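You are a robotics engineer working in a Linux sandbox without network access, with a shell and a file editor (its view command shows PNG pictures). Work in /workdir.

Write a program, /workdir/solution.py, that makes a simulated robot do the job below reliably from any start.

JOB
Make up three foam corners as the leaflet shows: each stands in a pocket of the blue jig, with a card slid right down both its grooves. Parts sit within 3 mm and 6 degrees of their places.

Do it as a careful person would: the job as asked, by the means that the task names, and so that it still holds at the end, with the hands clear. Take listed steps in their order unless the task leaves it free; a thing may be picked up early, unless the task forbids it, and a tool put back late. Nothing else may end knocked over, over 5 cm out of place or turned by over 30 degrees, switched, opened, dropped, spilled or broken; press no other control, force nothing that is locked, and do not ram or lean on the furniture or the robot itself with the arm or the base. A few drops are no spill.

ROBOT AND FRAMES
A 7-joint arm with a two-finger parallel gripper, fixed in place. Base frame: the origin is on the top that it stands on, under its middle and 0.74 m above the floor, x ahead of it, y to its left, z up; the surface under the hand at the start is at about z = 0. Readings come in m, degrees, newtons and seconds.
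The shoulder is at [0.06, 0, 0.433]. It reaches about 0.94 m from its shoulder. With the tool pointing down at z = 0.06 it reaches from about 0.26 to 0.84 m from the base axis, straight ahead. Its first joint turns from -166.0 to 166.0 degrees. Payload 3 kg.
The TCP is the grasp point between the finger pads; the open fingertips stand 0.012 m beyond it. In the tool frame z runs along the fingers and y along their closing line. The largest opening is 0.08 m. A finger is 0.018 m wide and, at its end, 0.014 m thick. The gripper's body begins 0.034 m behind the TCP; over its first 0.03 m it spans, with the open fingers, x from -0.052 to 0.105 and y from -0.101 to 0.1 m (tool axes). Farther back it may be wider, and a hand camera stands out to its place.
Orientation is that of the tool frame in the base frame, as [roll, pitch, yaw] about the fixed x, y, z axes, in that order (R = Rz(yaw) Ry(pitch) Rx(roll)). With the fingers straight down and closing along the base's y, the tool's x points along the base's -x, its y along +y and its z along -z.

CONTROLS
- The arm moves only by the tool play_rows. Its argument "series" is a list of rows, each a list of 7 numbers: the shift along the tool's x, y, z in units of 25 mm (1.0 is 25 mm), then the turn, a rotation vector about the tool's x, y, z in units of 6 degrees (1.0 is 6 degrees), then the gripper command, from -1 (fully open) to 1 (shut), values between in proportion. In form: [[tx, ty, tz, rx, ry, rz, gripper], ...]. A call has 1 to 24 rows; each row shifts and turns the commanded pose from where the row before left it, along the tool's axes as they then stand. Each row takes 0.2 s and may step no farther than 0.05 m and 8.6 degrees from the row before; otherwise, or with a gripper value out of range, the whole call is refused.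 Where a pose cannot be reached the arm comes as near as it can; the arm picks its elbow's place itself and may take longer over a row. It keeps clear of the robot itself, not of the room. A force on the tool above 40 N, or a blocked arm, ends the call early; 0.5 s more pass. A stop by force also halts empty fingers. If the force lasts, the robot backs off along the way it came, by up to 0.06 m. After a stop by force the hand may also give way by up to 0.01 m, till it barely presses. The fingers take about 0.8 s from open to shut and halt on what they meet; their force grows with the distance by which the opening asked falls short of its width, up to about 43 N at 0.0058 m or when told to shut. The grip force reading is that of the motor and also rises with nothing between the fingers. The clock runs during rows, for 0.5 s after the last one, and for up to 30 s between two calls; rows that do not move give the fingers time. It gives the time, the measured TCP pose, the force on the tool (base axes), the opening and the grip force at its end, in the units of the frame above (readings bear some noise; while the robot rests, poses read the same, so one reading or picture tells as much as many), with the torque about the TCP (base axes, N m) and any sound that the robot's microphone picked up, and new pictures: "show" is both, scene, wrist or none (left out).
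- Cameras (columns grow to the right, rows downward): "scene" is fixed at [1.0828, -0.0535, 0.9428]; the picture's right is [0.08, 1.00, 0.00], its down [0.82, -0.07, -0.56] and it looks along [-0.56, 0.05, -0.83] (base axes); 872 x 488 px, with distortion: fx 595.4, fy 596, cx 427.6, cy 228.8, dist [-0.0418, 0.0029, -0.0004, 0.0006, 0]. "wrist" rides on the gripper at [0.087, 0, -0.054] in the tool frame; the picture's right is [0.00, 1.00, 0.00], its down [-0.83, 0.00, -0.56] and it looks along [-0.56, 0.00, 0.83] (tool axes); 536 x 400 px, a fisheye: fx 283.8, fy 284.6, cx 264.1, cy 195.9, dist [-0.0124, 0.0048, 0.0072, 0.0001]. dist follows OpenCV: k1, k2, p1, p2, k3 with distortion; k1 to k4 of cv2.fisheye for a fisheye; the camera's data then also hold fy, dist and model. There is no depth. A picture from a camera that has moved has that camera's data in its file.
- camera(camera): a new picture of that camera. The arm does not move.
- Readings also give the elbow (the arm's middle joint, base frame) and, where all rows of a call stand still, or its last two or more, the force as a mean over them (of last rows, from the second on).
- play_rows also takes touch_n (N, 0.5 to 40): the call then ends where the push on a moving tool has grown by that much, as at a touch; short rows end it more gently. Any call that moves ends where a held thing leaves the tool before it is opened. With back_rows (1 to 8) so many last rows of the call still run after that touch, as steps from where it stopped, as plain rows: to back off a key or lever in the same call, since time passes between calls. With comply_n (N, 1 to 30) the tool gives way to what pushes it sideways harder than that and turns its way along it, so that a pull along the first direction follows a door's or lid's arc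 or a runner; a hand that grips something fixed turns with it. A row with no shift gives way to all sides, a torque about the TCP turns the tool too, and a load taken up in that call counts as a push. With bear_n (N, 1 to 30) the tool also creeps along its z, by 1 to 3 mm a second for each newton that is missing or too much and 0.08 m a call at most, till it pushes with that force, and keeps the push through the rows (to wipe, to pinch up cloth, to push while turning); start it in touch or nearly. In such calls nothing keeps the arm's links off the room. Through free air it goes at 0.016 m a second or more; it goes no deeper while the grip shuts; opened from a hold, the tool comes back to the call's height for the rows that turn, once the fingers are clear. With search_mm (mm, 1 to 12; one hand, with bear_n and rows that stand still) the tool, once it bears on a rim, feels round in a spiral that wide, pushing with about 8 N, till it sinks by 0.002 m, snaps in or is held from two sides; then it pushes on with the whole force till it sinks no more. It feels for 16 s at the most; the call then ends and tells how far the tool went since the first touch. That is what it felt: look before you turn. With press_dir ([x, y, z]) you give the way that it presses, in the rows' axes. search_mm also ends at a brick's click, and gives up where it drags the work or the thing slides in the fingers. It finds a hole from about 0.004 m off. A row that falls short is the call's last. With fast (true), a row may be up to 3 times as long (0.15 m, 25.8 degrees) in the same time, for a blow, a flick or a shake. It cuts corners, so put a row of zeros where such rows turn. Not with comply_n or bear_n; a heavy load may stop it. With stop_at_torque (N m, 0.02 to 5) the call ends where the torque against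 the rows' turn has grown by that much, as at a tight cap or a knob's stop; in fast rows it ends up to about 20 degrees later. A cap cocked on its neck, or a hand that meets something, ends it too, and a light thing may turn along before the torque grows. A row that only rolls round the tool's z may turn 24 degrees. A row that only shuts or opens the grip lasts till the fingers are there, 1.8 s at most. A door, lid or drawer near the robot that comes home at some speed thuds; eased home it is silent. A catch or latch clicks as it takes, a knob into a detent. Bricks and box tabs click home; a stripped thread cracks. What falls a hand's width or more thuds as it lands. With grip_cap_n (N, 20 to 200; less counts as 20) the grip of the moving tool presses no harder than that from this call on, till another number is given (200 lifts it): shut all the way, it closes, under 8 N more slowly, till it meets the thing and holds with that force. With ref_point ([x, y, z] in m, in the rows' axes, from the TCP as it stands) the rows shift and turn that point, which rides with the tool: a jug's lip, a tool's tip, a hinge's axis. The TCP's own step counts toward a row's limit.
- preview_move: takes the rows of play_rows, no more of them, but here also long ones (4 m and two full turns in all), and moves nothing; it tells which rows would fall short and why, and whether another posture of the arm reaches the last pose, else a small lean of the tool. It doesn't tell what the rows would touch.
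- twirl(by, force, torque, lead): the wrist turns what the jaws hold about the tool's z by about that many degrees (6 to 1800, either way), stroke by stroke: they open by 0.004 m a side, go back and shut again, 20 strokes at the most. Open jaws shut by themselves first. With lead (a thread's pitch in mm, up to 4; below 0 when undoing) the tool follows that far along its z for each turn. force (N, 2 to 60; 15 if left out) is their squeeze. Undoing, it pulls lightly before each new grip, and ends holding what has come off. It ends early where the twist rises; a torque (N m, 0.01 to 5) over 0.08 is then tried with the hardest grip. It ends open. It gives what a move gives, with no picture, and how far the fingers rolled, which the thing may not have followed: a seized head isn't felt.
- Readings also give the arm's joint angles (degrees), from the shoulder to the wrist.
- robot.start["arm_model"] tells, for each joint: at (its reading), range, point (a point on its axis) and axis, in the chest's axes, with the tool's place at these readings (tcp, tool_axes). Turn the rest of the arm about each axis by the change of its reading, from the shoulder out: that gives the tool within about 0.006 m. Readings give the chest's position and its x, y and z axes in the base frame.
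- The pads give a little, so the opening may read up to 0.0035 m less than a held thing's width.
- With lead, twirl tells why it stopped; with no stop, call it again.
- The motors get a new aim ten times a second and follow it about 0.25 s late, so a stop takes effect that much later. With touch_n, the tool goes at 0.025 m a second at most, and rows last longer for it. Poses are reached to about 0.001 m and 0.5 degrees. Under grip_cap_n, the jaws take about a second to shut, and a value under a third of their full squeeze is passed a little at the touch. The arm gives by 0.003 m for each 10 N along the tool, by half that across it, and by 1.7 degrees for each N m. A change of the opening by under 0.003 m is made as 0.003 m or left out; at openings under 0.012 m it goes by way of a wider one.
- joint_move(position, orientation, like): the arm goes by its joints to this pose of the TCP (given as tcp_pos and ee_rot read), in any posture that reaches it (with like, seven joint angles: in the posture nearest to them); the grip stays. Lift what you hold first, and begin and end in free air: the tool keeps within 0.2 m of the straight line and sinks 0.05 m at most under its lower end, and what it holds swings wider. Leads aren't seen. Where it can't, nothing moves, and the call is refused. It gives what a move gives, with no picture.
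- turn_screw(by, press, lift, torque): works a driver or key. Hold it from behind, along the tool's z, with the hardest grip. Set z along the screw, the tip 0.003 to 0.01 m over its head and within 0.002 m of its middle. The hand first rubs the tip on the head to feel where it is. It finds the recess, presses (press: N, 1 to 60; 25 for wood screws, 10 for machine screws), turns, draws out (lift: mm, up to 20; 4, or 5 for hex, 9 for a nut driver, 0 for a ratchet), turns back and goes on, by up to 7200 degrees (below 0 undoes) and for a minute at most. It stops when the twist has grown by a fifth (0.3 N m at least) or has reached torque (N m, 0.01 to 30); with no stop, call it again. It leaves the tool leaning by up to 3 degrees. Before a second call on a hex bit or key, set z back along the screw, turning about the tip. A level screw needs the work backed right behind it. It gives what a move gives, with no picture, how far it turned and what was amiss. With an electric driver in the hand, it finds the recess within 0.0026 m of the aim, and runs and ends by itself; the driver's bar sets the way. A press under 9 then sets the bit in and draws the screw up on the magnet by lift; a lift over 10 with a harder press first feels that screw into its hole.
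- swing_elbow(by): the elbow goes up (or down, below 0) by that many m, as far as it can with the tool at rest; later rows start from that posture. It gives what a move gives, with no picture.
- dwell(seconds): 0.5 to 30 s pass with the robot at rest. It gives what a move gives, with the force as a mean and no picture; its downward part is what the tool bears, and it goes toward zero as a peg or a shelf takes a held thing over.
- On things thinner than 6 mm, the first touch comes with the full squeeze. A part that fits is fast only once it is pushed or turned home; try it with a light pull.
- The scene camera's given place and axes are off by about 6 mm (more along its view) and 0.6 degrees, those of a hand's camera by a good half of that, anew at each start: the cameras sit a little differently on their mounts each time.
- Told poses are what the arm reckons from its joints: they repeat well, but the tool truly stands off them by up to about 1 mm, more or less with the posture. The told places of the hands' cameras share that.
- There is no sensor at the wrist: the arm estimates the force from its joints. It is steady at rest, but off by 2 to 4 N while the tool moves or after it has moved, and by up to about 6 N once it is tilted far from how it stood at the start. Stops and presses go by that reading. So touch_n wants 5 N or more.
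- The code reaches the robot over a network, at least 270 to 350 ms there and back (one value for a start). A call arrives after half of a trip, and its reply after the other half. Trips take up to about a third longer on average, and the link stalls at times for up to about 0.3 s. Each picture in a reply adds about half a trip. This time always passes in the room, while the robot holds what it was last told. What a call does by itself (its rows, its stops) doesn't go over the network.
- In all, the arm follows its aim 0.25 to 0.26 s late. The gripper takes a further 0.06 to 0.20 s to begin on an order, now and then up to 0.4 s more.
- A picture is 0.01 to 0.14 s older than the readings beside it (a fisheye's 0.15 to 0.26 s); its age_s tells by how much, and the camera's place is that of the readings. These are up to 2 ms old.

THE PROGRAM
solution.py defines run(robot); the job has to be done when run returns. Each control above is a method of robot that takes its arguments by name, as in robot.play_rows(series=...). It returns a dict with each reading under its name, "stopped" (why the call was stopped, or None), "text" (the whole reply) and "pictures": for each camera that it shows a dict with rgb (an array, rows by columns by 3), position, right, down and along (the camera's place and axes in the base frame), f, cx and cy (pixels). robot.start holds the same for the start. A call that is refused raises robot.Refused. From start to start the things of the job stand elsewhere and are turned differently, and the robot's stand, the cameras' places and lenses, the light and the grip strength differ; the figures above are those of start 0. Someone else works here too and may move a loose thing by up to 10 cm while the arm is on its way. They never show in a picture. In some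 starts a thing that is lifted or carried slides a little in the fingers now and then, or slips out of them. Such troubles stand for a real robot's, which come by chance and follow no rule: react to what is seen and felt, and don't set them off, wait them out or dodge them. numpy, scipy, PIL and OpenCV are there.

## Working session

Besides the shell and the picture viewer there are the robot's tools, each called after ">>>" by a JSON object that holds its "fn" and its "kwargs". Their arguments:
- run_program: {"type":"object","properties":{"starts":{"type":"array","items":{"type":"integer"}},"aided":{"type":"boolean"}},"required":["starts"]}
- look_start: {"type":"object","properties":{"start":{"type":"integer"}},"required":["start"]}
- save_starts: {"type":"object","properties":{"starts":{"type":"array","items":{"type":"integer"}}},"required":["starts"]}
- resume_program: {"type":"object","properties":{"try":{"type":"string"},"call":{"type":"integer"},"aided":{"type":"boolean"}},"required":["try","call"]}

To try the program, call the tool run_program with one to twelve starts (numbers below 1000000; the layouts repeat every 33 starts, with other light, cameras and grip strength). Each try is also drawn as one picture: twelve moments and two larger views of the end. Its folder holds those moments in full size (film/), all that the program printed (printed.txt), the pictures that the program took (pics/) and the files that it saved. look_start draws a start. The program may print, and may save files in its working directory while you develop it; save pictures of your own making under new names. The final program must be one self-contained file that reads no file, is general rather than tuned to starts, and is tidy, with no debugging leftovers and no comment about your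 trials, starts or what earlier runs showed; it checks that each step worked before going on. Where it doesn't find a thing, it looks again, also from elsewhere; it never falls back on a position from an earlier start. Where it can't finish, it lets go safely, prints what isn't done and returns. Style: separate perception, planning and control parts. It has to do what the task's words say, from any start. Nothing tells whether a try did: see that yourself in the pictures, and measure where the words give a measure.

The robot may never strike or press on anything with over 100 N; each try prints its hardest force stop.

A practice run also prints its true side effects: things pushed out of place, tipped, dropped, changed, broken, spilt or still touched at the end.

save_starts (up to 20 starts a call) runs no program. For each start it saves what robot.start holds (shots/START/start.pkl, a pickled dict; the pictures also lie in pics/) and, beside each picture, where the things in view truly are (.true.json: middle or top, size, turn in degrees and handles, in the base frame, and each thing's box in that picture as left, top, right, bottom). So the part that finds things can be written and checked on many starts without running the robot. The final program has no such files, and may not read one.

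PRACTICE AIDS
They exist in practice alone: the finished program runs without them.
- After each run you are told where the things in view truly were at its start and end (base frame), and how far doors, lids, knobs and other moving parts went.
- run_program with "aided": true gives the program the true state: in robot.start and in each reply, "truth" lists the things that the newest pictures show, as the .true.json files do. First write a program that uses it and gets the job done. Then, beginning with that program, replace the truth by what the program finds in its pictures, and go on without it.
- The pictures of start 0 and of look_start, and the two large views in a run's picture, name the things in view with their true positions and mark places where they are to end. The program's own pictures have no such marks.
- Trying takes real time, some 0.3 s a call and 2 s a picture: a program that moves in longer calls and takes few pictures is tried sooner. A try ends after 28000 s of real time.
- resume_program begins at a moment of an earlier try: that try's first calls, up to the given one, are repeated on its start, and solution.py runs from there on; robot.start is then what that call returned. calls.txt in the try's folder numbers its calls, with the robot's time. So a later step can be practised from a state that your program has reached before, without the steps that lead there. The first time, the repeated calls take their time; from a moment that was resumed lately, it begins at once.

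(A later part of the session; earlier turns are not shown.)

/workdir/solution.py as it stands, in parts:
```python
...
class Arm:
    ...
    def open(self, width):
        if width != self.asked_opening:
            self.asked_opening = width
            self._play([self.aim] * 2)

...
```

```bash
cd /workdir && cat src/e_control.py src/f_scout.py
```

```text
# ======================================================================================
# Control
# ======================================================================================

ROW_SHIFT, ROW_TURN, ROWS_A_CALL, FULL_OPENING = 25 * MM, 6.0, 24, 80 * MM
FOAM_SQUEEZE, CARD_SQUEEZE, TOUCH = 25, 200, 8


class Arm:
    """Moves the tool through poses and keeps the newest readings."""

    def __init__(self, robot, reach, obstacles):
        self.robot, self.reach, self.obstacles = robot, reach, obstacles
        self._read(robot.start)
        self.aim, self.asked_opening = self.tool, self.opening

    def _read(self, reply):
        self.reply, self.opening = reply, reply["gripper_width"]
        self.tool = make_pose(reply["tcp_pos"], Rotation.from_euler("xyz", reply["ee_rot"], degrees=True).as_matrix())

    def _rows(self, poses):
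        grip = float(np.clip(1 - 2 * self.asked_opening / FULL_OPENING, -1, 1))
        return [[*(step[:3] / ROW_SHIFT).tolist(), *(step[3:] / ROW_TURN).tolist(), grip]
                for step in map(step_between, [self.aim] + poses, poses)]

    def _play(self, poses, **options):
        """Play rows through the poses; gives why that ended early, or None."""
        for first in range(0, len(poses), ROWS_A_CALL):
            part = poses[first:first + ROWS_A_CALL]
            try:
                self._read(self.robot.play_rows(series=self._rows(part), **options))
            except self.robot.Refused as refusal:
                raise Trouble(f"the arm refused a move ({refusal})") from None
            distance, angle = apart(part[-1], self.tool)
            if self.reply["stopped"] or distance > 12 * MM or angle > 4 or "out of reach" in self.reply["text"]:
                self.aim = self.tool
                return self.reply["stopped"] or "the arm fell short"
            self.aim = part[-1] @ step_pose(0.3 * step_between(part[-1], self.tool))
        return None

    def move(self, *goals, stride=40 * MM):
        """Go through the poses on straight lines, with a short halt at each."""
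        poses = []
        for start, goal in zip((self.aim,) + goals, goals):
            distance, angle = apart(start, goal)
            if distance > 0.05 * MM or angle > 0.05:
                poses += poses[-1:] + self.reach.path(start, goal, stride)
        stop = self._play(poses)
        if stop:
            raise Trouble(stop)

    def travel(self, goal, height=TRAVEL_HEIGHT):
        """Up to a height that clears the things, across, and down to the goal."""
        above, over = plan_crossing(self.reach, self.aim, goal, height, self.obstacles)
        if self.reach.radius(self.aim) < INNER_RADIUS or self._wound():
            self.move(above)
            self.raise_elbow()
            if self._wound():
                self.straighten()
            above = self.aim
        self.move(above, over, goal)
        self.raise_elbow()

    def feel(self, goal, stride=4 * MM, touch=TOUCH):
        """Creep to a pose; gives how far short of it something stops the tool twice over."""
        short = np.inf
        while True:
            start = self.aim
            stop = self._play(self.reach.path(start, goal, stride), touch_n=touch)
            before, short = short, apart(self.tool, goal)[0]
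            if not stop or short < 1.5 * MM or before - short < 2 * MM:
                return short
            self._play([shifted(self.aim, 3 * MM * unit(start[:3, 3] - goal[:3, 3]))])

    def slide(self, way):
        """Creep along a way at the present height, till it ends or something resists."""
        self._play([at_height(pose, self.aim[2, 3]) for pose in way], touch_n=1.5 * TOUCH)

    def reaches(self, goal):
        """Whether the arm could travel to a pose."""
        over = self.reach.kept_out(at_height(goal, TRAVEL_HEIGHT))
        rows = self._rows(self.reach.path(self.aim, over, 0.2, 30) + [goal])
        return "would fall short" not in self.robot.preview_move(series=rows)["text"]

    def _wound(self):
        """Whether the upper arm or the forearm has rolled far round, as they do near the robot's body."""
        _, _, upper_arm, _, forearm = self.reply["joint angles"][:5]
        return abs(upper_arm) > 60 or abs(forearm) > 90

    def raise_elbow(self):
        _, shoulder, upper_arm = self.reply["joint angles"][:3]
        if abs(upper_arm) > 20 and abs(shoulder) > 5:
            self._read(self.robot.swing_elbow(by=0.3))

    def straighten(self):
        """Go by the joints to the plain posture, high over the table."""
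        pose = self.reach.upright_place(self.aim)
        with contextlib.suppress(Trouble):
            self.move(pose)
        self.raise_elbow()
        angles = Rotation.from_matrix(pose[:3, :3]).as_euler("xyz", degrees=True)
        with contextlib.suppress(self.robot.Refused):
            self._read(self.robot.joint_move(position=pose[:3, 3].tolist(), orientation=angles.tolist(),
                                             like=self.reach.plain_posture(pose).tolist()))
        self.aim = self.tool

    def open(self, width):
        if width != self.asked_opening:
            self.asked_opening = width
            self._play([self.aim] * 2)

    def pinch(self, force):
        self.asked_opening = 0.0
        self._play([self.aim] * 2, grip_cap_n=force)

    def picture(self, camera):
        self._play([self.aim], show=camera)
        return self.reply["pictures"][camera]


# ======================================================================================
# Keeping track of the things
# ======================================================================================

STRAY_VIEW_HEIGHT = {CARD: 0.21, FOAM: 0.27}
PLACE_TOLERANCE, TURN_TOLERANCE, HEIGHT_TOLERANCE = 2.0 * MM, 3.5, 2.5 * MM


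def around(pose, radius):
    return pose[:2, 3] + np.array([[-radius], [radius]])


def levelled(pose):
    return level_pose(*pose[:2, 3], 0, yaw_of(pose))


class World:
    """What is known of where the things are."""

    def __init__(self):
        self.jig = self.stand = self.stand_home = self.edge = None
        self.obstacles, self.loose, self.vacated, self.strays, self.seated, self.faced = [], [], [], [], {}, set()
        self.lost_at = {FOAM: [], CARD: []}
        self.stocked = set(range(len(SLOTS)))

    def things(self, *but):
        """The known things as (shape, pose), without those at the given poses."""
        things = [(JIG, self.jig), (STAND, self.stand)]
        things += [(FOAM, pose) for pose in [*self.loose, *self.seated.values()]]
        things += [(CARD, self.seated[pocket] @ GROOVES[groove]) for pocket, groove in self.faced]
        things += self.strays + self.obstacles
        things += [] if self.stand is None else cards_in(self.stand, self.stocked)
        return [(solid, pose) for solid, pose in things if pose is not None and all(pose is not b for b in but)]

    def apart_from_stand(self):
        return [thing for thing in self.things(self.stand) if thing[0] is not CARD]

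    def jig_load(self):
        return [(FOAM, POCKETS[pocket]) for pocket in self.seated]

    def empty_slots(self):
        return set(range(len(SLOTS))) - self.stocked

    def astray(self, solid):
        """How many cards or corners are neither in the jig nor ready to be picked up."""
        if solid is CARD:
            return len(SLOTS) - len(self.stocked) - len(self.faced)
        return len(POCKETS) - len(self.loose) - len(self.seated)

    def lying(self, solid):
        return [pose for other, pose in self.strays if other is solid]

    def missing(self, solid):
        return self.astray(solid) > len(self.lying(solid))

    def note(self, solid, pose):
        """Remember where a card or corner lies that is in neither the jig nor the stand."""
        if solid is FOAM and tilt_of(pose) < STANDING:
            self.loose.append(pose)
        else:
            self.strays.append((solid, pose))
            self.lost_at[solid].append(pose)

    def forget(self, pose):
        self.loose = [other for other in self.loose if other is not pose]
        self.strays = [stray for stray in self.strays if stray[1] is not pose]

    def lose(self, solid, pose, shift=0.0):
        """Note that a card or corner isn't where it was taken to be, and has to be looked for round there."""
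        self.forget(pose)
        self.lost_at[solid].append(shifted(pose, shift))

    def places_to_search(self, solid):
        """Places that lie well apart: where such a thing was lost, the latest first, and then the landmarks."""
        places = []
        for place in [*self.lost_at[solid][::-1], self.stand, *self.seated.values(), *self.landmarks()]:
            if all(np.linalg.norm((place - other)[:2, 3]) > 0.12 for other in places):
                places.append(place)
        return places

    def faced_at(self, pocket):
        return {pair for pair in self.faced if pair[0] == pocket}

    def seat(self, pocket):
        return self.jig @ POCKETS[pocket]

    def landmarks(self):
        return [pose for pose in (self.jig, self.stand, *self.loose, *self.vacated) if pose is not None]


class Scout:
    """Moves the hand's camera about to find the things, and notes them in the world."""

    def __init__(self, arm, reach, eyes, world):
        self.arm, self.reach, self.eyes, self.world = arm, reach, eyes, world

    def look_at(self, pose, swing=0, height=SEARCH_HEIGHT, slope=60):
        """A view of a place, along the line from the robot turned by the swing."""
        heading = self.reach.bearing(pose[:3, 3]) + swing
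        tool = viewpoint(self.reach, self.eyes.mount, pose[:3, 3], heading, height, slope)
        if height < SEARCH_HEIGHT and gap(whole_hand(tool, self.arm.opening), self.world.obstacles) < 0:
            return self.look_at(pose, swing, SEARCH_HEIGHT, slope)
        self.arm.travel(tool, height)
        return self.eyes.wrist()

    def overviews(self):
        """Views of the whole table from both cameras, with the arm at one place after another."""
        known = self.world.landmarks() or [self.arm.tool]
        middle = np.mean([self.reach.bearing(pose[:3, 3]) for pose in known])
        for bearing, radius in ((0, 0.6), (35, 0.45), (-35, 0.65), (0, 0.8)):
            place = make_pose(self.reach.shoulder * [1, 1, 0] + turn(UP, middle + bearing)[:, 0] * radius)
            yield self.look_at(place, height=0.42)
            yield self.eyes.scene()

    def seek(self, find, hints, name):
        """Look at each hint, then at whatever the views from elsewhere suggest, till the thing shows clearly."""
        suggested = (pose for view in self.overviews() for pose, merit in find(view, WORKSPACE)[:2] if merit > POSSIBLE)
        tried = []
        for hint in itertools.chain(hints, suggested):
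            looks = sum(apart(hint, other)[0] < 0.05 for other in tried)
            if looks < 3 and self.reach.radius(hint) < 1.0:
                tried.append(hint)
                view = self.look_at(hint, (0, 70, -70)[looks])
                clear = [pose for pose, merit in find(view, around(hint, 0.25))
                         if merit > (LIKELY if looks == 2 else SURE)]
                if clear:
                    return clear, view
        raise Trouble(f"{name} is nowhere to be seen")

    def survey(self):
        """Find the jig, learn from it how the hand's camera sits, and find the stand and the corners."""
        first = self.eyes.scene()
        self.arm.move(at_height(self.arm.aim, max(self.arm.aim[2, 3], SEARCH_HEIGHT)))
        (rough, *_), view = self.seek(self.jigs, [pose for pose, _ in self.jigs(first, WORKSPACE)[:1]], "the jig")
        self.mark_leaflet(itertools.chain([first, view], self.overviews()), rough)
        views, sightings = [], []
        for swing, height in ((-60, 0.26), (20, 0.19), (100, 0.26), (170, 0.19), (-20, 0.26), (60, 0.19)):
            if len(views) < 4:
                axes = turn(UP, self.reach.bearing(rough[:3, 3]) + swing) @ HAND_DOWN
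                self.arm.travel(self.reach.kept_out(make_pose([*rough[:2, 3], height], axes)))
                view = self.eyes.wrist()
                for jig, merit in self.jigs(view, around(rough, 0.25))[:1]:
                    if merit > SURE and all(apart(jig, other)[0] < 0.025 for other in sightings[-1:]):
                        views, sightings = views + [view], sightings + [jig]
                    elif merit > SURE:
                        views, sightings, rough = [view], [jig], jig
        if len(views) < 3:
            raise Trouble("the jig doesn't show from enough sides")
        self.world.jig = self.eyes.calibrate(views, sightings)
        self.world.loose = [pose for pose, merit in self.corners(first, WORKSPACE) if merit > SURE][:len(POCKETS)]
        view = self.find_stand([pose for pose, merit in self.stands(first, WORKSPACE)[:1] if merit > POSSIBLE])
        self.world.stand_home = self.world.stand
        away = away_from_robot(self.reach, self.world.stand)
        self.find_edge(view, make_pose(self.world.stand[:3, 3], np.c_[np.cross(away, UP), away, UP]))

    def mark_leaflet(self, views, jig):
        """Note the leaflet as an obstacle, from the first view that shows it."""
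        for view in views:
            leaflet, merit = find_leaflet(view, jig)
            if merit > SURE:
                self.world.obstacles[:] = [(LEAFLET_BERTH, leaflet)]
                return

    def find_edge(self, view, start):
        """Find the table's edge along the y of a pose on the table."""
        for swing in (0, 60, -60, None):
            edge = table_edge(view, start, self.world.things())
            if edge is not None:
                self.world.edge = edge
                return
            if swing is not None:
                view = self.look_at(start @ make_pose((0, 0.15, 0)), swing)
        raise Trouble("the table's edge doesn't show")

    def jigs(self, view, area):
        return find_things(view, JIGS, area, tries=6 if area is WORKSPACE else 2, load=self.world.jig_load())

    def stands(self, view, area):
        return find_things(view, STANDS, area, self.world.apart_from_stand(), load=cards_in(np.eye(4), self.world.stocked))

    def corners(self, view, area):
        return find_things(view, FOAMS, area, self.world.things(*self.world.loose), 16 if area is WORKSPACE else 10)

    def find_stand(self, hints):
        """Find the stand, turned so that its slots keep their numbers; gives the view that shows it."""
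        found, view = self.seek(self.stands, hints, "the card stand")
        before, stand = self.world.stand, levelled(found[0])
        if before is not None and apart(before, stand)[1] > 90:
            stand = stand @ level_pose(0, 0, 0, 180)
        self.world.stand = stand
        return view

    def find_jig(self):
        """Find the jig anew, and let the corners in it follow."""
        world = self.world
        jig = levelled(self.seek(self.jigs, [world.jig], "the jig")[0][0])
        world.seated = {pocket: jig @ inverse(world.jig) @ foam for pocket, foam in world.seated.items()}
        world.jig = jig

    def standing_corners(self):
        """Find loose corners that stand upright; gives those just seen, the nearest first."""
        world = self.world
        try:
            found, _ = self.seek(self.corners, sorted(world.loose, key=self.reach.radius), "a loose corner")
        except Trouble:
            for foam in world.loose:
                world.lose(FOAM, foam)
            return []
        unseen = [pose for pose in world.loose if all(apart(pose, other)[0] > 0.12 for other in found)]
        world.loose = (found + unseen)[:len(POCKETS) - len(world.seated)]
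        return sorted(found[:len(world.loose)], key=self.reach.radius)

    def find_corners(self):
        """Find loose corners one after another: one that was lost, those that stand, then any that lie elsewhere."""
        world = self.world
        for place in world.lost_at[FOAM][-1:]:
            if world.astray(FOAM) and (foam := self.find_astray(FOAM, place)) is not None:
                yield foam
        if world.loose or world.missing(FOAM):
            yield from self.standing_corners()
        for place in world.places_to_search(FOAM):
            likely = world.missing(FOAM) or any(apart(place, foam)[0] < 0.12 for foam in world.lying(FOAM))
            if likely and (foam := self.find_astray(FOAM, place)) is not None:
                yield foam

    def review(self, views, place):
        """Check the stand and the loose parts near a place where something fell; forget parts that aren't there."""
        world = self.world
        if apart(place, world.stand)[0] < 0.2:
            sightings = (self.confirm(view, STAND, world.stand, doubts(4, 0.5, 0.1, 3)) for view in views)
            if (stand := next((pose for pose in sightings if pose is not None), None)) is None:
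                self.find_stand([world.stand])
            else:
                world.stand = stand
        for solid, pose in [(FOAM, foam) for foam in world.loose] + world.strays:
            if apart(place, pose)[0] < 0.2:
                world.forget(pose)
                seen, merit, _ = fit_stray(views, solid, pose, world.things())
                if merit > LIKELY:
                    world.note(solid, seen)

    def find_astray(self, solid, place):
        """Look round a place, from more and more sides, for a card or corner that has gone astray; None if none shows."""
        world, views = self.world, []
        place = level_pose(*transform(place, solid.middle)[:2], 0.02)
        nearness = 0.03 if world.missing(solid) else 0.25
        known = [(np.linalg.norm((transform(pose, solid.middle) - place[:3, 3])[:2]), pose) for pose in world.lying(solid)]
        for distance, pose in sorted(known, key=lambda pair: pair[0])[:1]:
            if distance < nearness:
                world.forget(pose)
        for swing in (0, 80, -80, 160, -130, 40):
            views.append(self.look_at(place, swing, STRAY_VIEW_HEIGHT[solid]))
            if len(views) == 3:
                self.review(views, place)
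            if len(views) >= 3:
                pose, merit = find_stray(views, solid, around(place, 0.2), world.things())
                if merit > (CERTAIN if solid is FOAM else SURE):
                    break
                if merit > POSSIBLE:
                    place = level_pose(*transform(pose, solid.middle)[:2], 0.02)
        if merit < LIKELY:
            return None
        world.note(solid, pose)
        world.edge = world.edge.extended(views, pose, world.things())
        return pose

    def confirm(self, view, solid, pose, doubt, held=(), least=LIKELY):
        """The pose of a known thing as a view shows it; None if it isn't there."""
        others, guess = [*self.world.things(pose), *held], pose if solid is FOAM else levelled(pose)
        stages = [(doubt, slide_ranges(2 * doubt[0] / MM, 4)), (doubt * [3, 3, 1, 1, 1, 3], slide_ranges(24, 11, 2.2))]
        pose, merit = locate_by_stages(view, solid, guess, stages, CLEAR, others)
        return pose if merit > least else None

    def inspect(self, pocket):
        """Look into a seated corner; gives its offset from its place and how far each card in it stands proud."""
        world = self.world
        foam = world.seated[pocket]
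        facing = yaw_of(foam) + 135 - self.reach.bearing(foam[:3, 3])
        for aside in (0, 25, -25):
            view = self.look_at(shifted(foam, 0.05 * UP), facing + aside, TRAVEL_HEIGHT, 50)
            jig = self.confirm(view, JIG, world.jig, doubts(3, 1, 0.2, 1), least=POSSIBLE)
            if jig is None:
                self.find_jig()
                raise Trouble("the jig wasn't where it had been")
            world.jig, seat = jig, jig @ POCKETS[pocket]
            foam = world.seated[pocket] = seat @ levelled(inverse(seat) @ foam)
            seen = self.confirm(view, FOAM, foam, doubts(3, 0.2, 0.1, 3))
            if seen is None:
                continue
            offset = step_between(seat, seen)
            prouds = {groove: card_stands_proud(view, seen, groove) if groove_shows(view, seen, groove)
                      else 0.0 if (pocket, groove) in world.faced else None for groove in range(len(GROOVES))}
            faced = {(pocket, groove) for groove, proud in prouds.items()
                     if proud is not None and (abs(proud) < HEIGHT_TOLERANCE or (pocket, groove) in world.faced)}
            if np.abs(offset[:2]).max() < 7 * MM and (faced == world.faced_at(pocket) or aside < 0):
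                world.seated[pocket], world.faced = seen, world.faced - world.faced_at(pocket) | faced
                return offset, {groove: prouds[groove] for _, groove in faced}
        world.faced -= world.faced_at(pocket)
        world.lose(FOAM, world.seated.pop(pocket))
        raise Trouble("the corner doesn't stand in its pocket")
```

```bash
cd /workdir && cat dev/inject.py && cat dev/debug.py | head -120 && cat dev/ev.sh && cat dev/tr.sh
```

```text
# ---- fault injection: let go of what is carried
import zlib as _zl
_INJ = dict(kind='card', which=(1, 3, 5), rows=(1, 34))
class _Faulty:
    def __init__(s, r):
        s.r = r; s.start = r.start; s.Refused = r.Refused; s.count = 0; s.left = None
        s.rng = np.random.default_rng(_zl.crc32(r.start['pictures']['scene']['rgb'].tobytes()))
    def __getattr__(s, name): return getattr(s.r, name)
    def arm_(s):
        s.count += 1
        if s.count in _INJ['which']: s.left = int(s.rng.integers(*_INJ['rows']))
    def play_rows(s, series, **kw):
        if s.left is not None and series[0][6] < 0.99: s.left = None
        if s.left is None or 'show' in kw or 'touch_n' in kw: return s.r.play_rows(series=series, **kw)
        if s.left >= len(series): s.left -= len(series); return s.r.play_rows(series=series, **kw)
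        k = s.left; s.left = None
        g = 0.75 if _INJ['kind'] == 'card' else -0.4
        rows = [list(r) for r in series[:k]] + [list(r[:6]) + [g] for r in series[k:k + 3]]
        rows = rows[:21] + [[0] * 6 + [g]] * 3
        s.r.play_rows(series=rows, **kw)
        rep = dict(s.r.play_rows(series=[[0] * 6 + [1.0]] * 2)); rep['stopped'] = 'the held thing left the tool (injected)'
        return rep
_F = [None]
_draw = Job.draw_card
def _draw2(s, slot):
    if _INJ['kind'] == 'card' and not _F[0].retrying: _F[0].arm_()
    _F[0].retrying = False
    _draw(s, slot)
Job.draw_card = _draw2
_rs = Job.restock
def _restock(s):
    n = len(s.world.stocked); _rs(s); _F[0].retrying = len(s.world.stocked) > n
    print('Done restock', _F[0].retrying)
Job.restock = _restock
_gc = Job.grip_corner
def _gc2(s, *a):
    out = _gc(s, *a)
    if _INJ['kind'] == 'foam': _F[0].arm_()
    return out
Job.grip_corner = _gc2
_run2 = run
def run(robot):
    _F[0] = _Faulty(robot); _F[0].retrying = False; _run2(_F[0])


# ---- development tracing
import pickle as _pk, time as _tm, traceback as _tb, sys as _sys
np.set_printoptions(precision=1, suppress=True, linewidth=200)
import builtins as _bi
_TRACE = []; _SAID = []
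def print(*a):
    line = ' '.join(str(x) for x in a); _TRACE.append(line)
    if line.startswith(('Setback', 'Not done', 'CRASH', 'Done')) and line not in _SAID[-2:] + [_SAID.append(line)]: _bi.print(_T['n'], line[:1500 if line.startswith('CRASH') else 110])
_LOG = []; _T = {'truth': None, 'n': 0, 'time': 0}
_NAMES = {id(JIG): 'corner jig', id(FOAM): 'grooved foam corner', id(STAND): 'card stand', id(CARD): 'kraft facing card'}
def _pp(p): return '(%.1f %.1f %.1f y%.1f t%.1f)' % (*(p[:3, 3] * 1e3), yaw_of(p), angle_between(p[:3, 2], UP))
def _vs(solid, pose):
    ts = [t for t in (_T['truth'] or []) if t['name'] == _NAMES.get(id(solid))]
    if not ts: return ''
    c = transform(pose, solid.middle); t = min(ts, key=lambda t: np.linalg.norm(c - t['centre']))
    return ' err %s %.1f' % ((c - t['centre']) * 1e3, (yaw_of(pose) - t['yaw'] + 90) % 180 - 90)
class _Robot:
    def __init__(s, r): s.r = r; s.start = r.start; s.Refused = r.Refused
    def __getattr__(s, name):
        def call(**kw):
            rep = getattr(s.r, name)(**kw); _T['n'] += 1; _T['time'] = rep.get('time', _T['time'])
            if rep.get('truth'): _T['truth'] = rep['truth']
            f = _sys._getframe(1); who = []
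            while f and len(who) < 4:
                if not f.f_code.co_name.startswith(('_', '<')): who.append(f.f_code.co_name)
                f = f.f_back
            if 'tcp_pos' in rep:
                extra = [l for l in rep['text'].split('\n') if not l.startswith(('time','tcp_pos','ee_rot','ft_f','torque','gripper_w','grasp_f','joint','elbow','chest','stopped','mean force'))]
                print('%d %.0fs %s n%d p%s r%s w%.1f F%s q%s %s %s' % (_T['n'], rep['time'], '<'.join(who[:3]), len(kw.get('series', [])), np.array(rep['tcp_pos']) * 1e3, rep['ee_rot'], rep['gripper_width'] * 1e3,
                      rep['ft_force'], np.round(rep['joint angles']).astype(int), 'STOP ' + rep['stopped'][:150] if rep['stopped'] else '', ' | '.join(e[:120] for e in extra if e and 'pics/' not in e and 'picture' not in e)))
            else: print(_T['n'], name, rep['text'][:300])
            return rep
        return call
def _wrap_view(name):
    old = getattr(Eyes, name)
    def new(s):
        v = old(s); v.index = len(_LOG)
        _LOG.append(dict(cam=name, name=_sys._getframe(1).f_code.co_name, pic=s.arm.reply['pictures'][name], cast=v.cast, told=v.told, error=(inverse(v.told) @ v.pose) if v.calibrated else None, tool=v.tool, opening=s.arm.opening, truth=_T['truth'], call=_T['n'], fits=[]))
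        print('   VIEW', v.index, name); return v
    setattr(Eyes, name, new)
_wrap_view('wrist'); _wrap_view('scene')
_locate, _find, _fhc, _cal, _pg = locate, find_things, fit_held_card, Eyes.calibrate, plan_grasp
_depth = [0]
def _keep(view, solid, pose, merit, guess=None, others=()):
    if hasattr(view, 'index'): _LOG[view.index]['fits'].append(dict(name=_NAMES.get(id(solid)), pose=pose, merit=merit, guess=guess, others=[(_NAMES.get(id(s)), p) for s, p in others]))
def locate(view, solid, guess, doubt, others=(), *a, **k):
    pose, merit = _locate(view, solid, guess, doubt, others, *a, **k)
    if not _depth[0]:
        st = step_between(guess, pose); _keep(view, solid, pose, merit, guess, others)
        print('   locate', _NAMES.get(id(solid)), _pp(pose), 'merit %.2f' % merit, 'moved', st[:3] * 1e3, st[3:], _vs(solid, pose))
    return pose, merit
def find_things(view, kind, *a, **k):
    _depth[0] += 1; t = _tm.time(); out = _find(view, kind, *a, **k); _depth[0] -= 1
    for p, m in out[:4 if kind is FOAMS else 2]:
        if m > 0.3: print('   find', _NAMES.get(id(kind.solid)), _pp(p), 'merit %.2f' % m, _vs(kind.solid, p), '%.1fs' % (_tm.time() - t)); _keep(view, kind.solid, p, m)
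    return out
def fit_held_card(view, card, *a, **k):
    out = _fhc(view, card, *a, **k)
    if out is None: print('   held card None', _vs(CARD, card)); _keep(view, CARD, card, 0, card)
    else: st = step_between(card, out); print('   held card moved', st[:3] * 1e3, st[3:], _vs(CARD, out)); _keep(view, CARD, out, 1, card)
    return out
def _calibrate(s, *a):
    jig = _cal(s, *a); st = step_between(np.eye(4), s.mount_error)
    print('   calibrated', st[:3] * 1e3, np.round(st[3:], 2).tolist(), _pp(jig), _vs(JIG, jig)); return jig
Eyes.calibrate = _calibrate
def plan_grasp(reach, foam, *a, **k):
    out = _pg(reach, foam, *a, **k); print('   grasp', out and (out.wall, round(out.cost), out.skew, 'spare %.1f' % (reach.spare(foam @ out.tool) * 1e3))); return out
_insp = Scout.inspect
def _inspect(s, pocket):
    o, p = _insp(s, pocket); print('   OFFSET', pocket, o[:3] * 1e3, o[3:], {g: round(float(v) * 1e3) for g, v in p.items()}); return o, p
Scout.inspect = _inspect
_ins = Job.insist
def _insist(s, step, *a):
    def logged(*a):
        try: return step(*a)
        except Trouble as t:
            if 'left the tool' in str(t) or 'hold nothing' in str(t) or 'slipped' in str(t):
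                at = s.arm.tool; print('Setback DROP', 'foam' if s.held is FOAM else 'card', (at[:3, 3] * 1e3).round())
            raise
    return _ins(s, logged, *a)
Job.insist = _insist
_fs = find_stray
def find_stray(views, solid, area, things):
    t = _tm.time(); card, merit = _fs(views, solid, area, things)
    odd = [(np.round(np.array(x['centre']) * 1e3).astype(int).tolist(), x['tilt']) for x in _T['truth'] or [] if x['name'] == _NAMES[id(solid)] and (x['tilt'] > 3 if solid is FOAM else 7 < x['tilt'] < 173)]
    if card is None: print('   stray None', len(views), odd)
    else:
        for v in views[-3:]: _keep(v, solid, card, merit)
        _c = transform(card, solid.middle) * 1e3; _e = min([np.linalg.norm(_c - o[0]) for o in odd], default=-1)
        print('Done', 'card' if solid is CARD else 'foam', 'v%d/%d %.2f' % (len(views), views[-1].index, merit), _c.round(), 't%.0f n%.0f' % (tilt_of(card), np.degrees(np.arccos(abs(card[2, 1])))), '' if 0 <= _e < 4 else odd)
    return card, merit
_pn = plan_nudge
def plan_nudge(reach, card, futile, edge, things):
    t = _tm.time(); out = _pn(reach, card, futile, edge, things)
    _LOG[-1]['plan'] = (card, list(futile), dict(edge.__dict__), [(_NAMES.get(id(s)), p) for s, p in things])
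    print('Done', out and 'nudge%.0f %s > %s %.0f' % (out[1] * 1e3, (out[0][0][:3, 3] * 1e3).round(), (out[0][-1][:2, 3] * 1e3).round(), apart(out[0][0], out[0][-1])[1]), '%.0fs' % (_tm.time() - t)); return out
_sc0 = Job.scoop_card
def _scoop(s, card, way, held):
    if abs(held[2, 2]) < .3: print('Done SIDE')
    print('Done scoop lean %.0f slant %.0f' % (lean_of(way[-1]), angle_between(held[:3, 2], -UP))); return _sc0(s, card, way, held)
Job.scoop_card = _scoop
_run = run
def run(robot):
    try: _run(_Robot(robot))
    except Exception: print('CRASH', _tb.format_exc())
    _pk.dump(_LOG, open('log.pkl', 'wb')); open('trace.txt', 'w').write('\n'.join(_TRACE) + '\n')
_mr = Job.make_room
def _mr2(s, card):
    out = _mr(s, card); print('Done make_room', out, (s.world.stand[:2, 3] * 1e3).round()); return out
Job.make_room = _mr2
#!/bin/bash
# ev.sh run : condensed events
for d in /workdir/runs/$(printf %03d $1)_start*; do echo "== ${d##*_}"; grep -v -E "restock|left the tool \(inj" $d/printed.txt | sed 's/Done //; s/  */ /g; s/\. / /g; s/\.\]/]/g; s/\[ /[/g' | cut -c1-90 | awk '/(card|foam) v/{printf "%s  ", $0; next}{print}'; done
#!/bin/bash
# tr.sh run_start from_call to_call
f=/workdir/runs/$(printf %03d ${1%_*})_start${1#*_}/trace.txt
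awk -v a=$2 -v b=$3 '/^[0-9]+ /{n=$1} n>=a && n<=b' $f | grep -v -E "picture<|preview_move" | sed -E 's/grooved foam corner/foam/; s/<insist//; s/<run//; s/  +/ /g' | cut -c1-${4:-190}
```

View /workdir/tmp/n0.png

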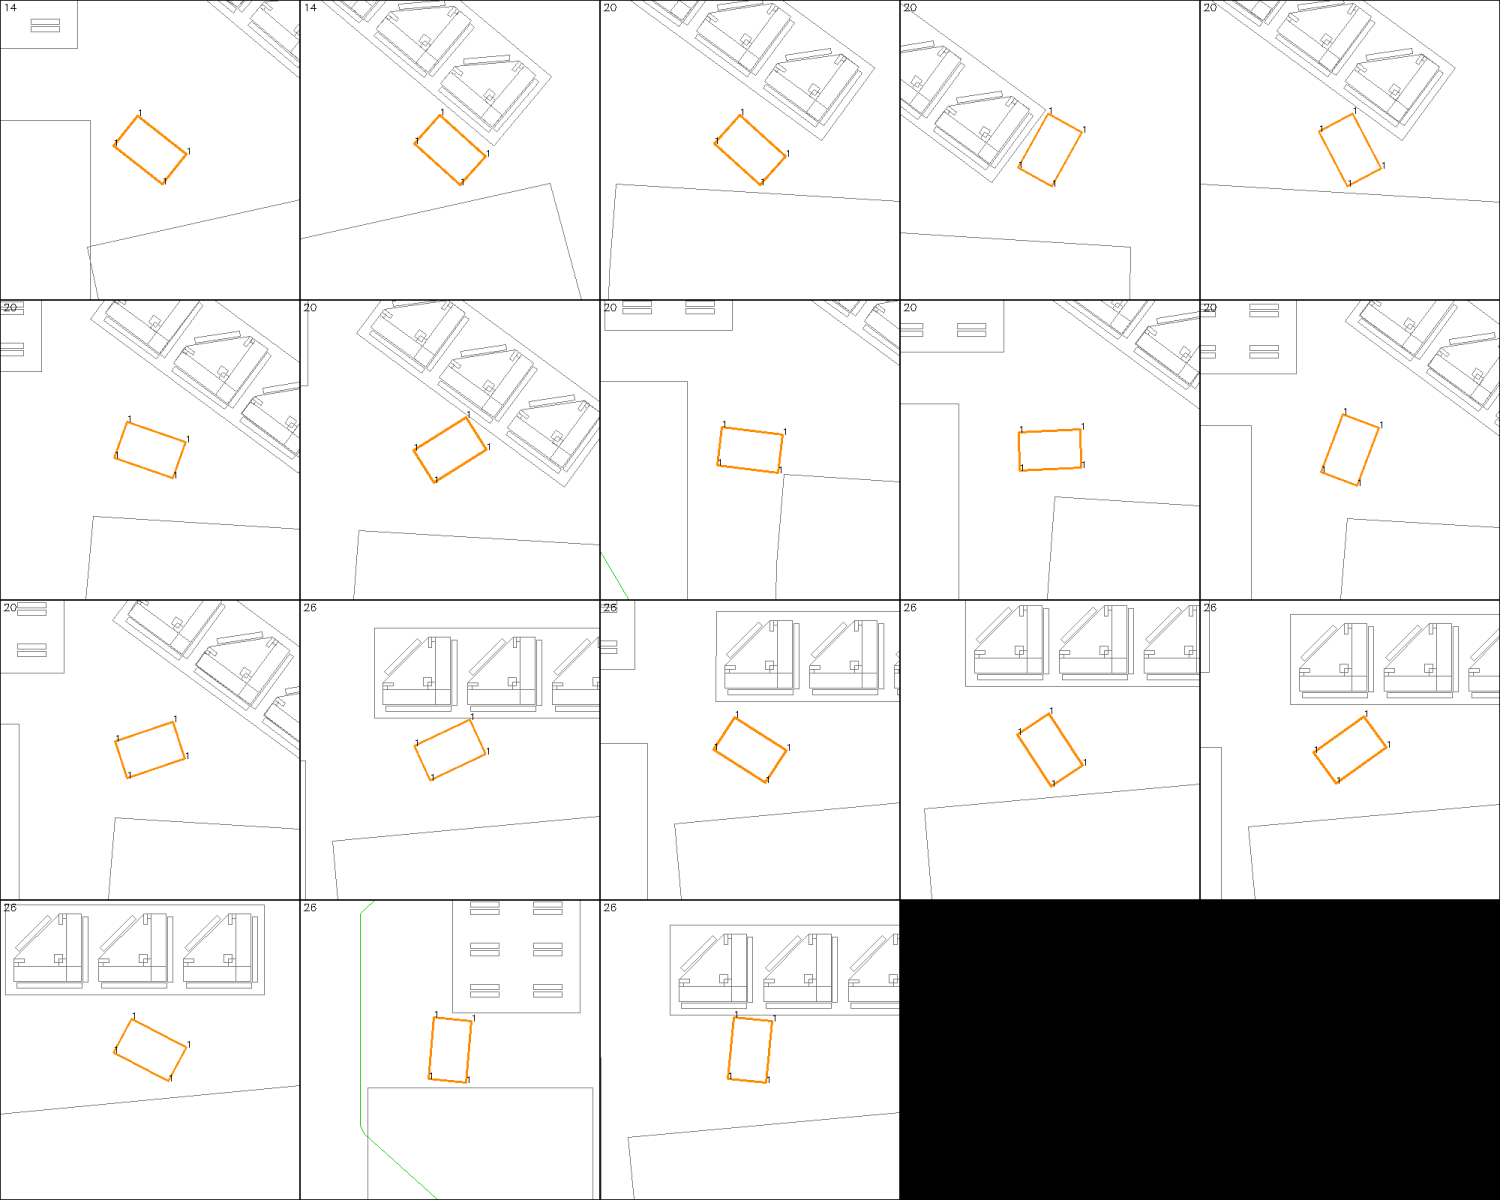

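```bash
cd /workdir && cp -r src tmp/src_ctx12 && (cat src/*.py dev/debug.py dev/inject.py; echo "_INJ = dict(kind='card', which=(1,4), rows=(2,12))") > solution.py && python3 -c "import ast;ast.parse(open('solution.py').read())"
```

```text
(no output)
```

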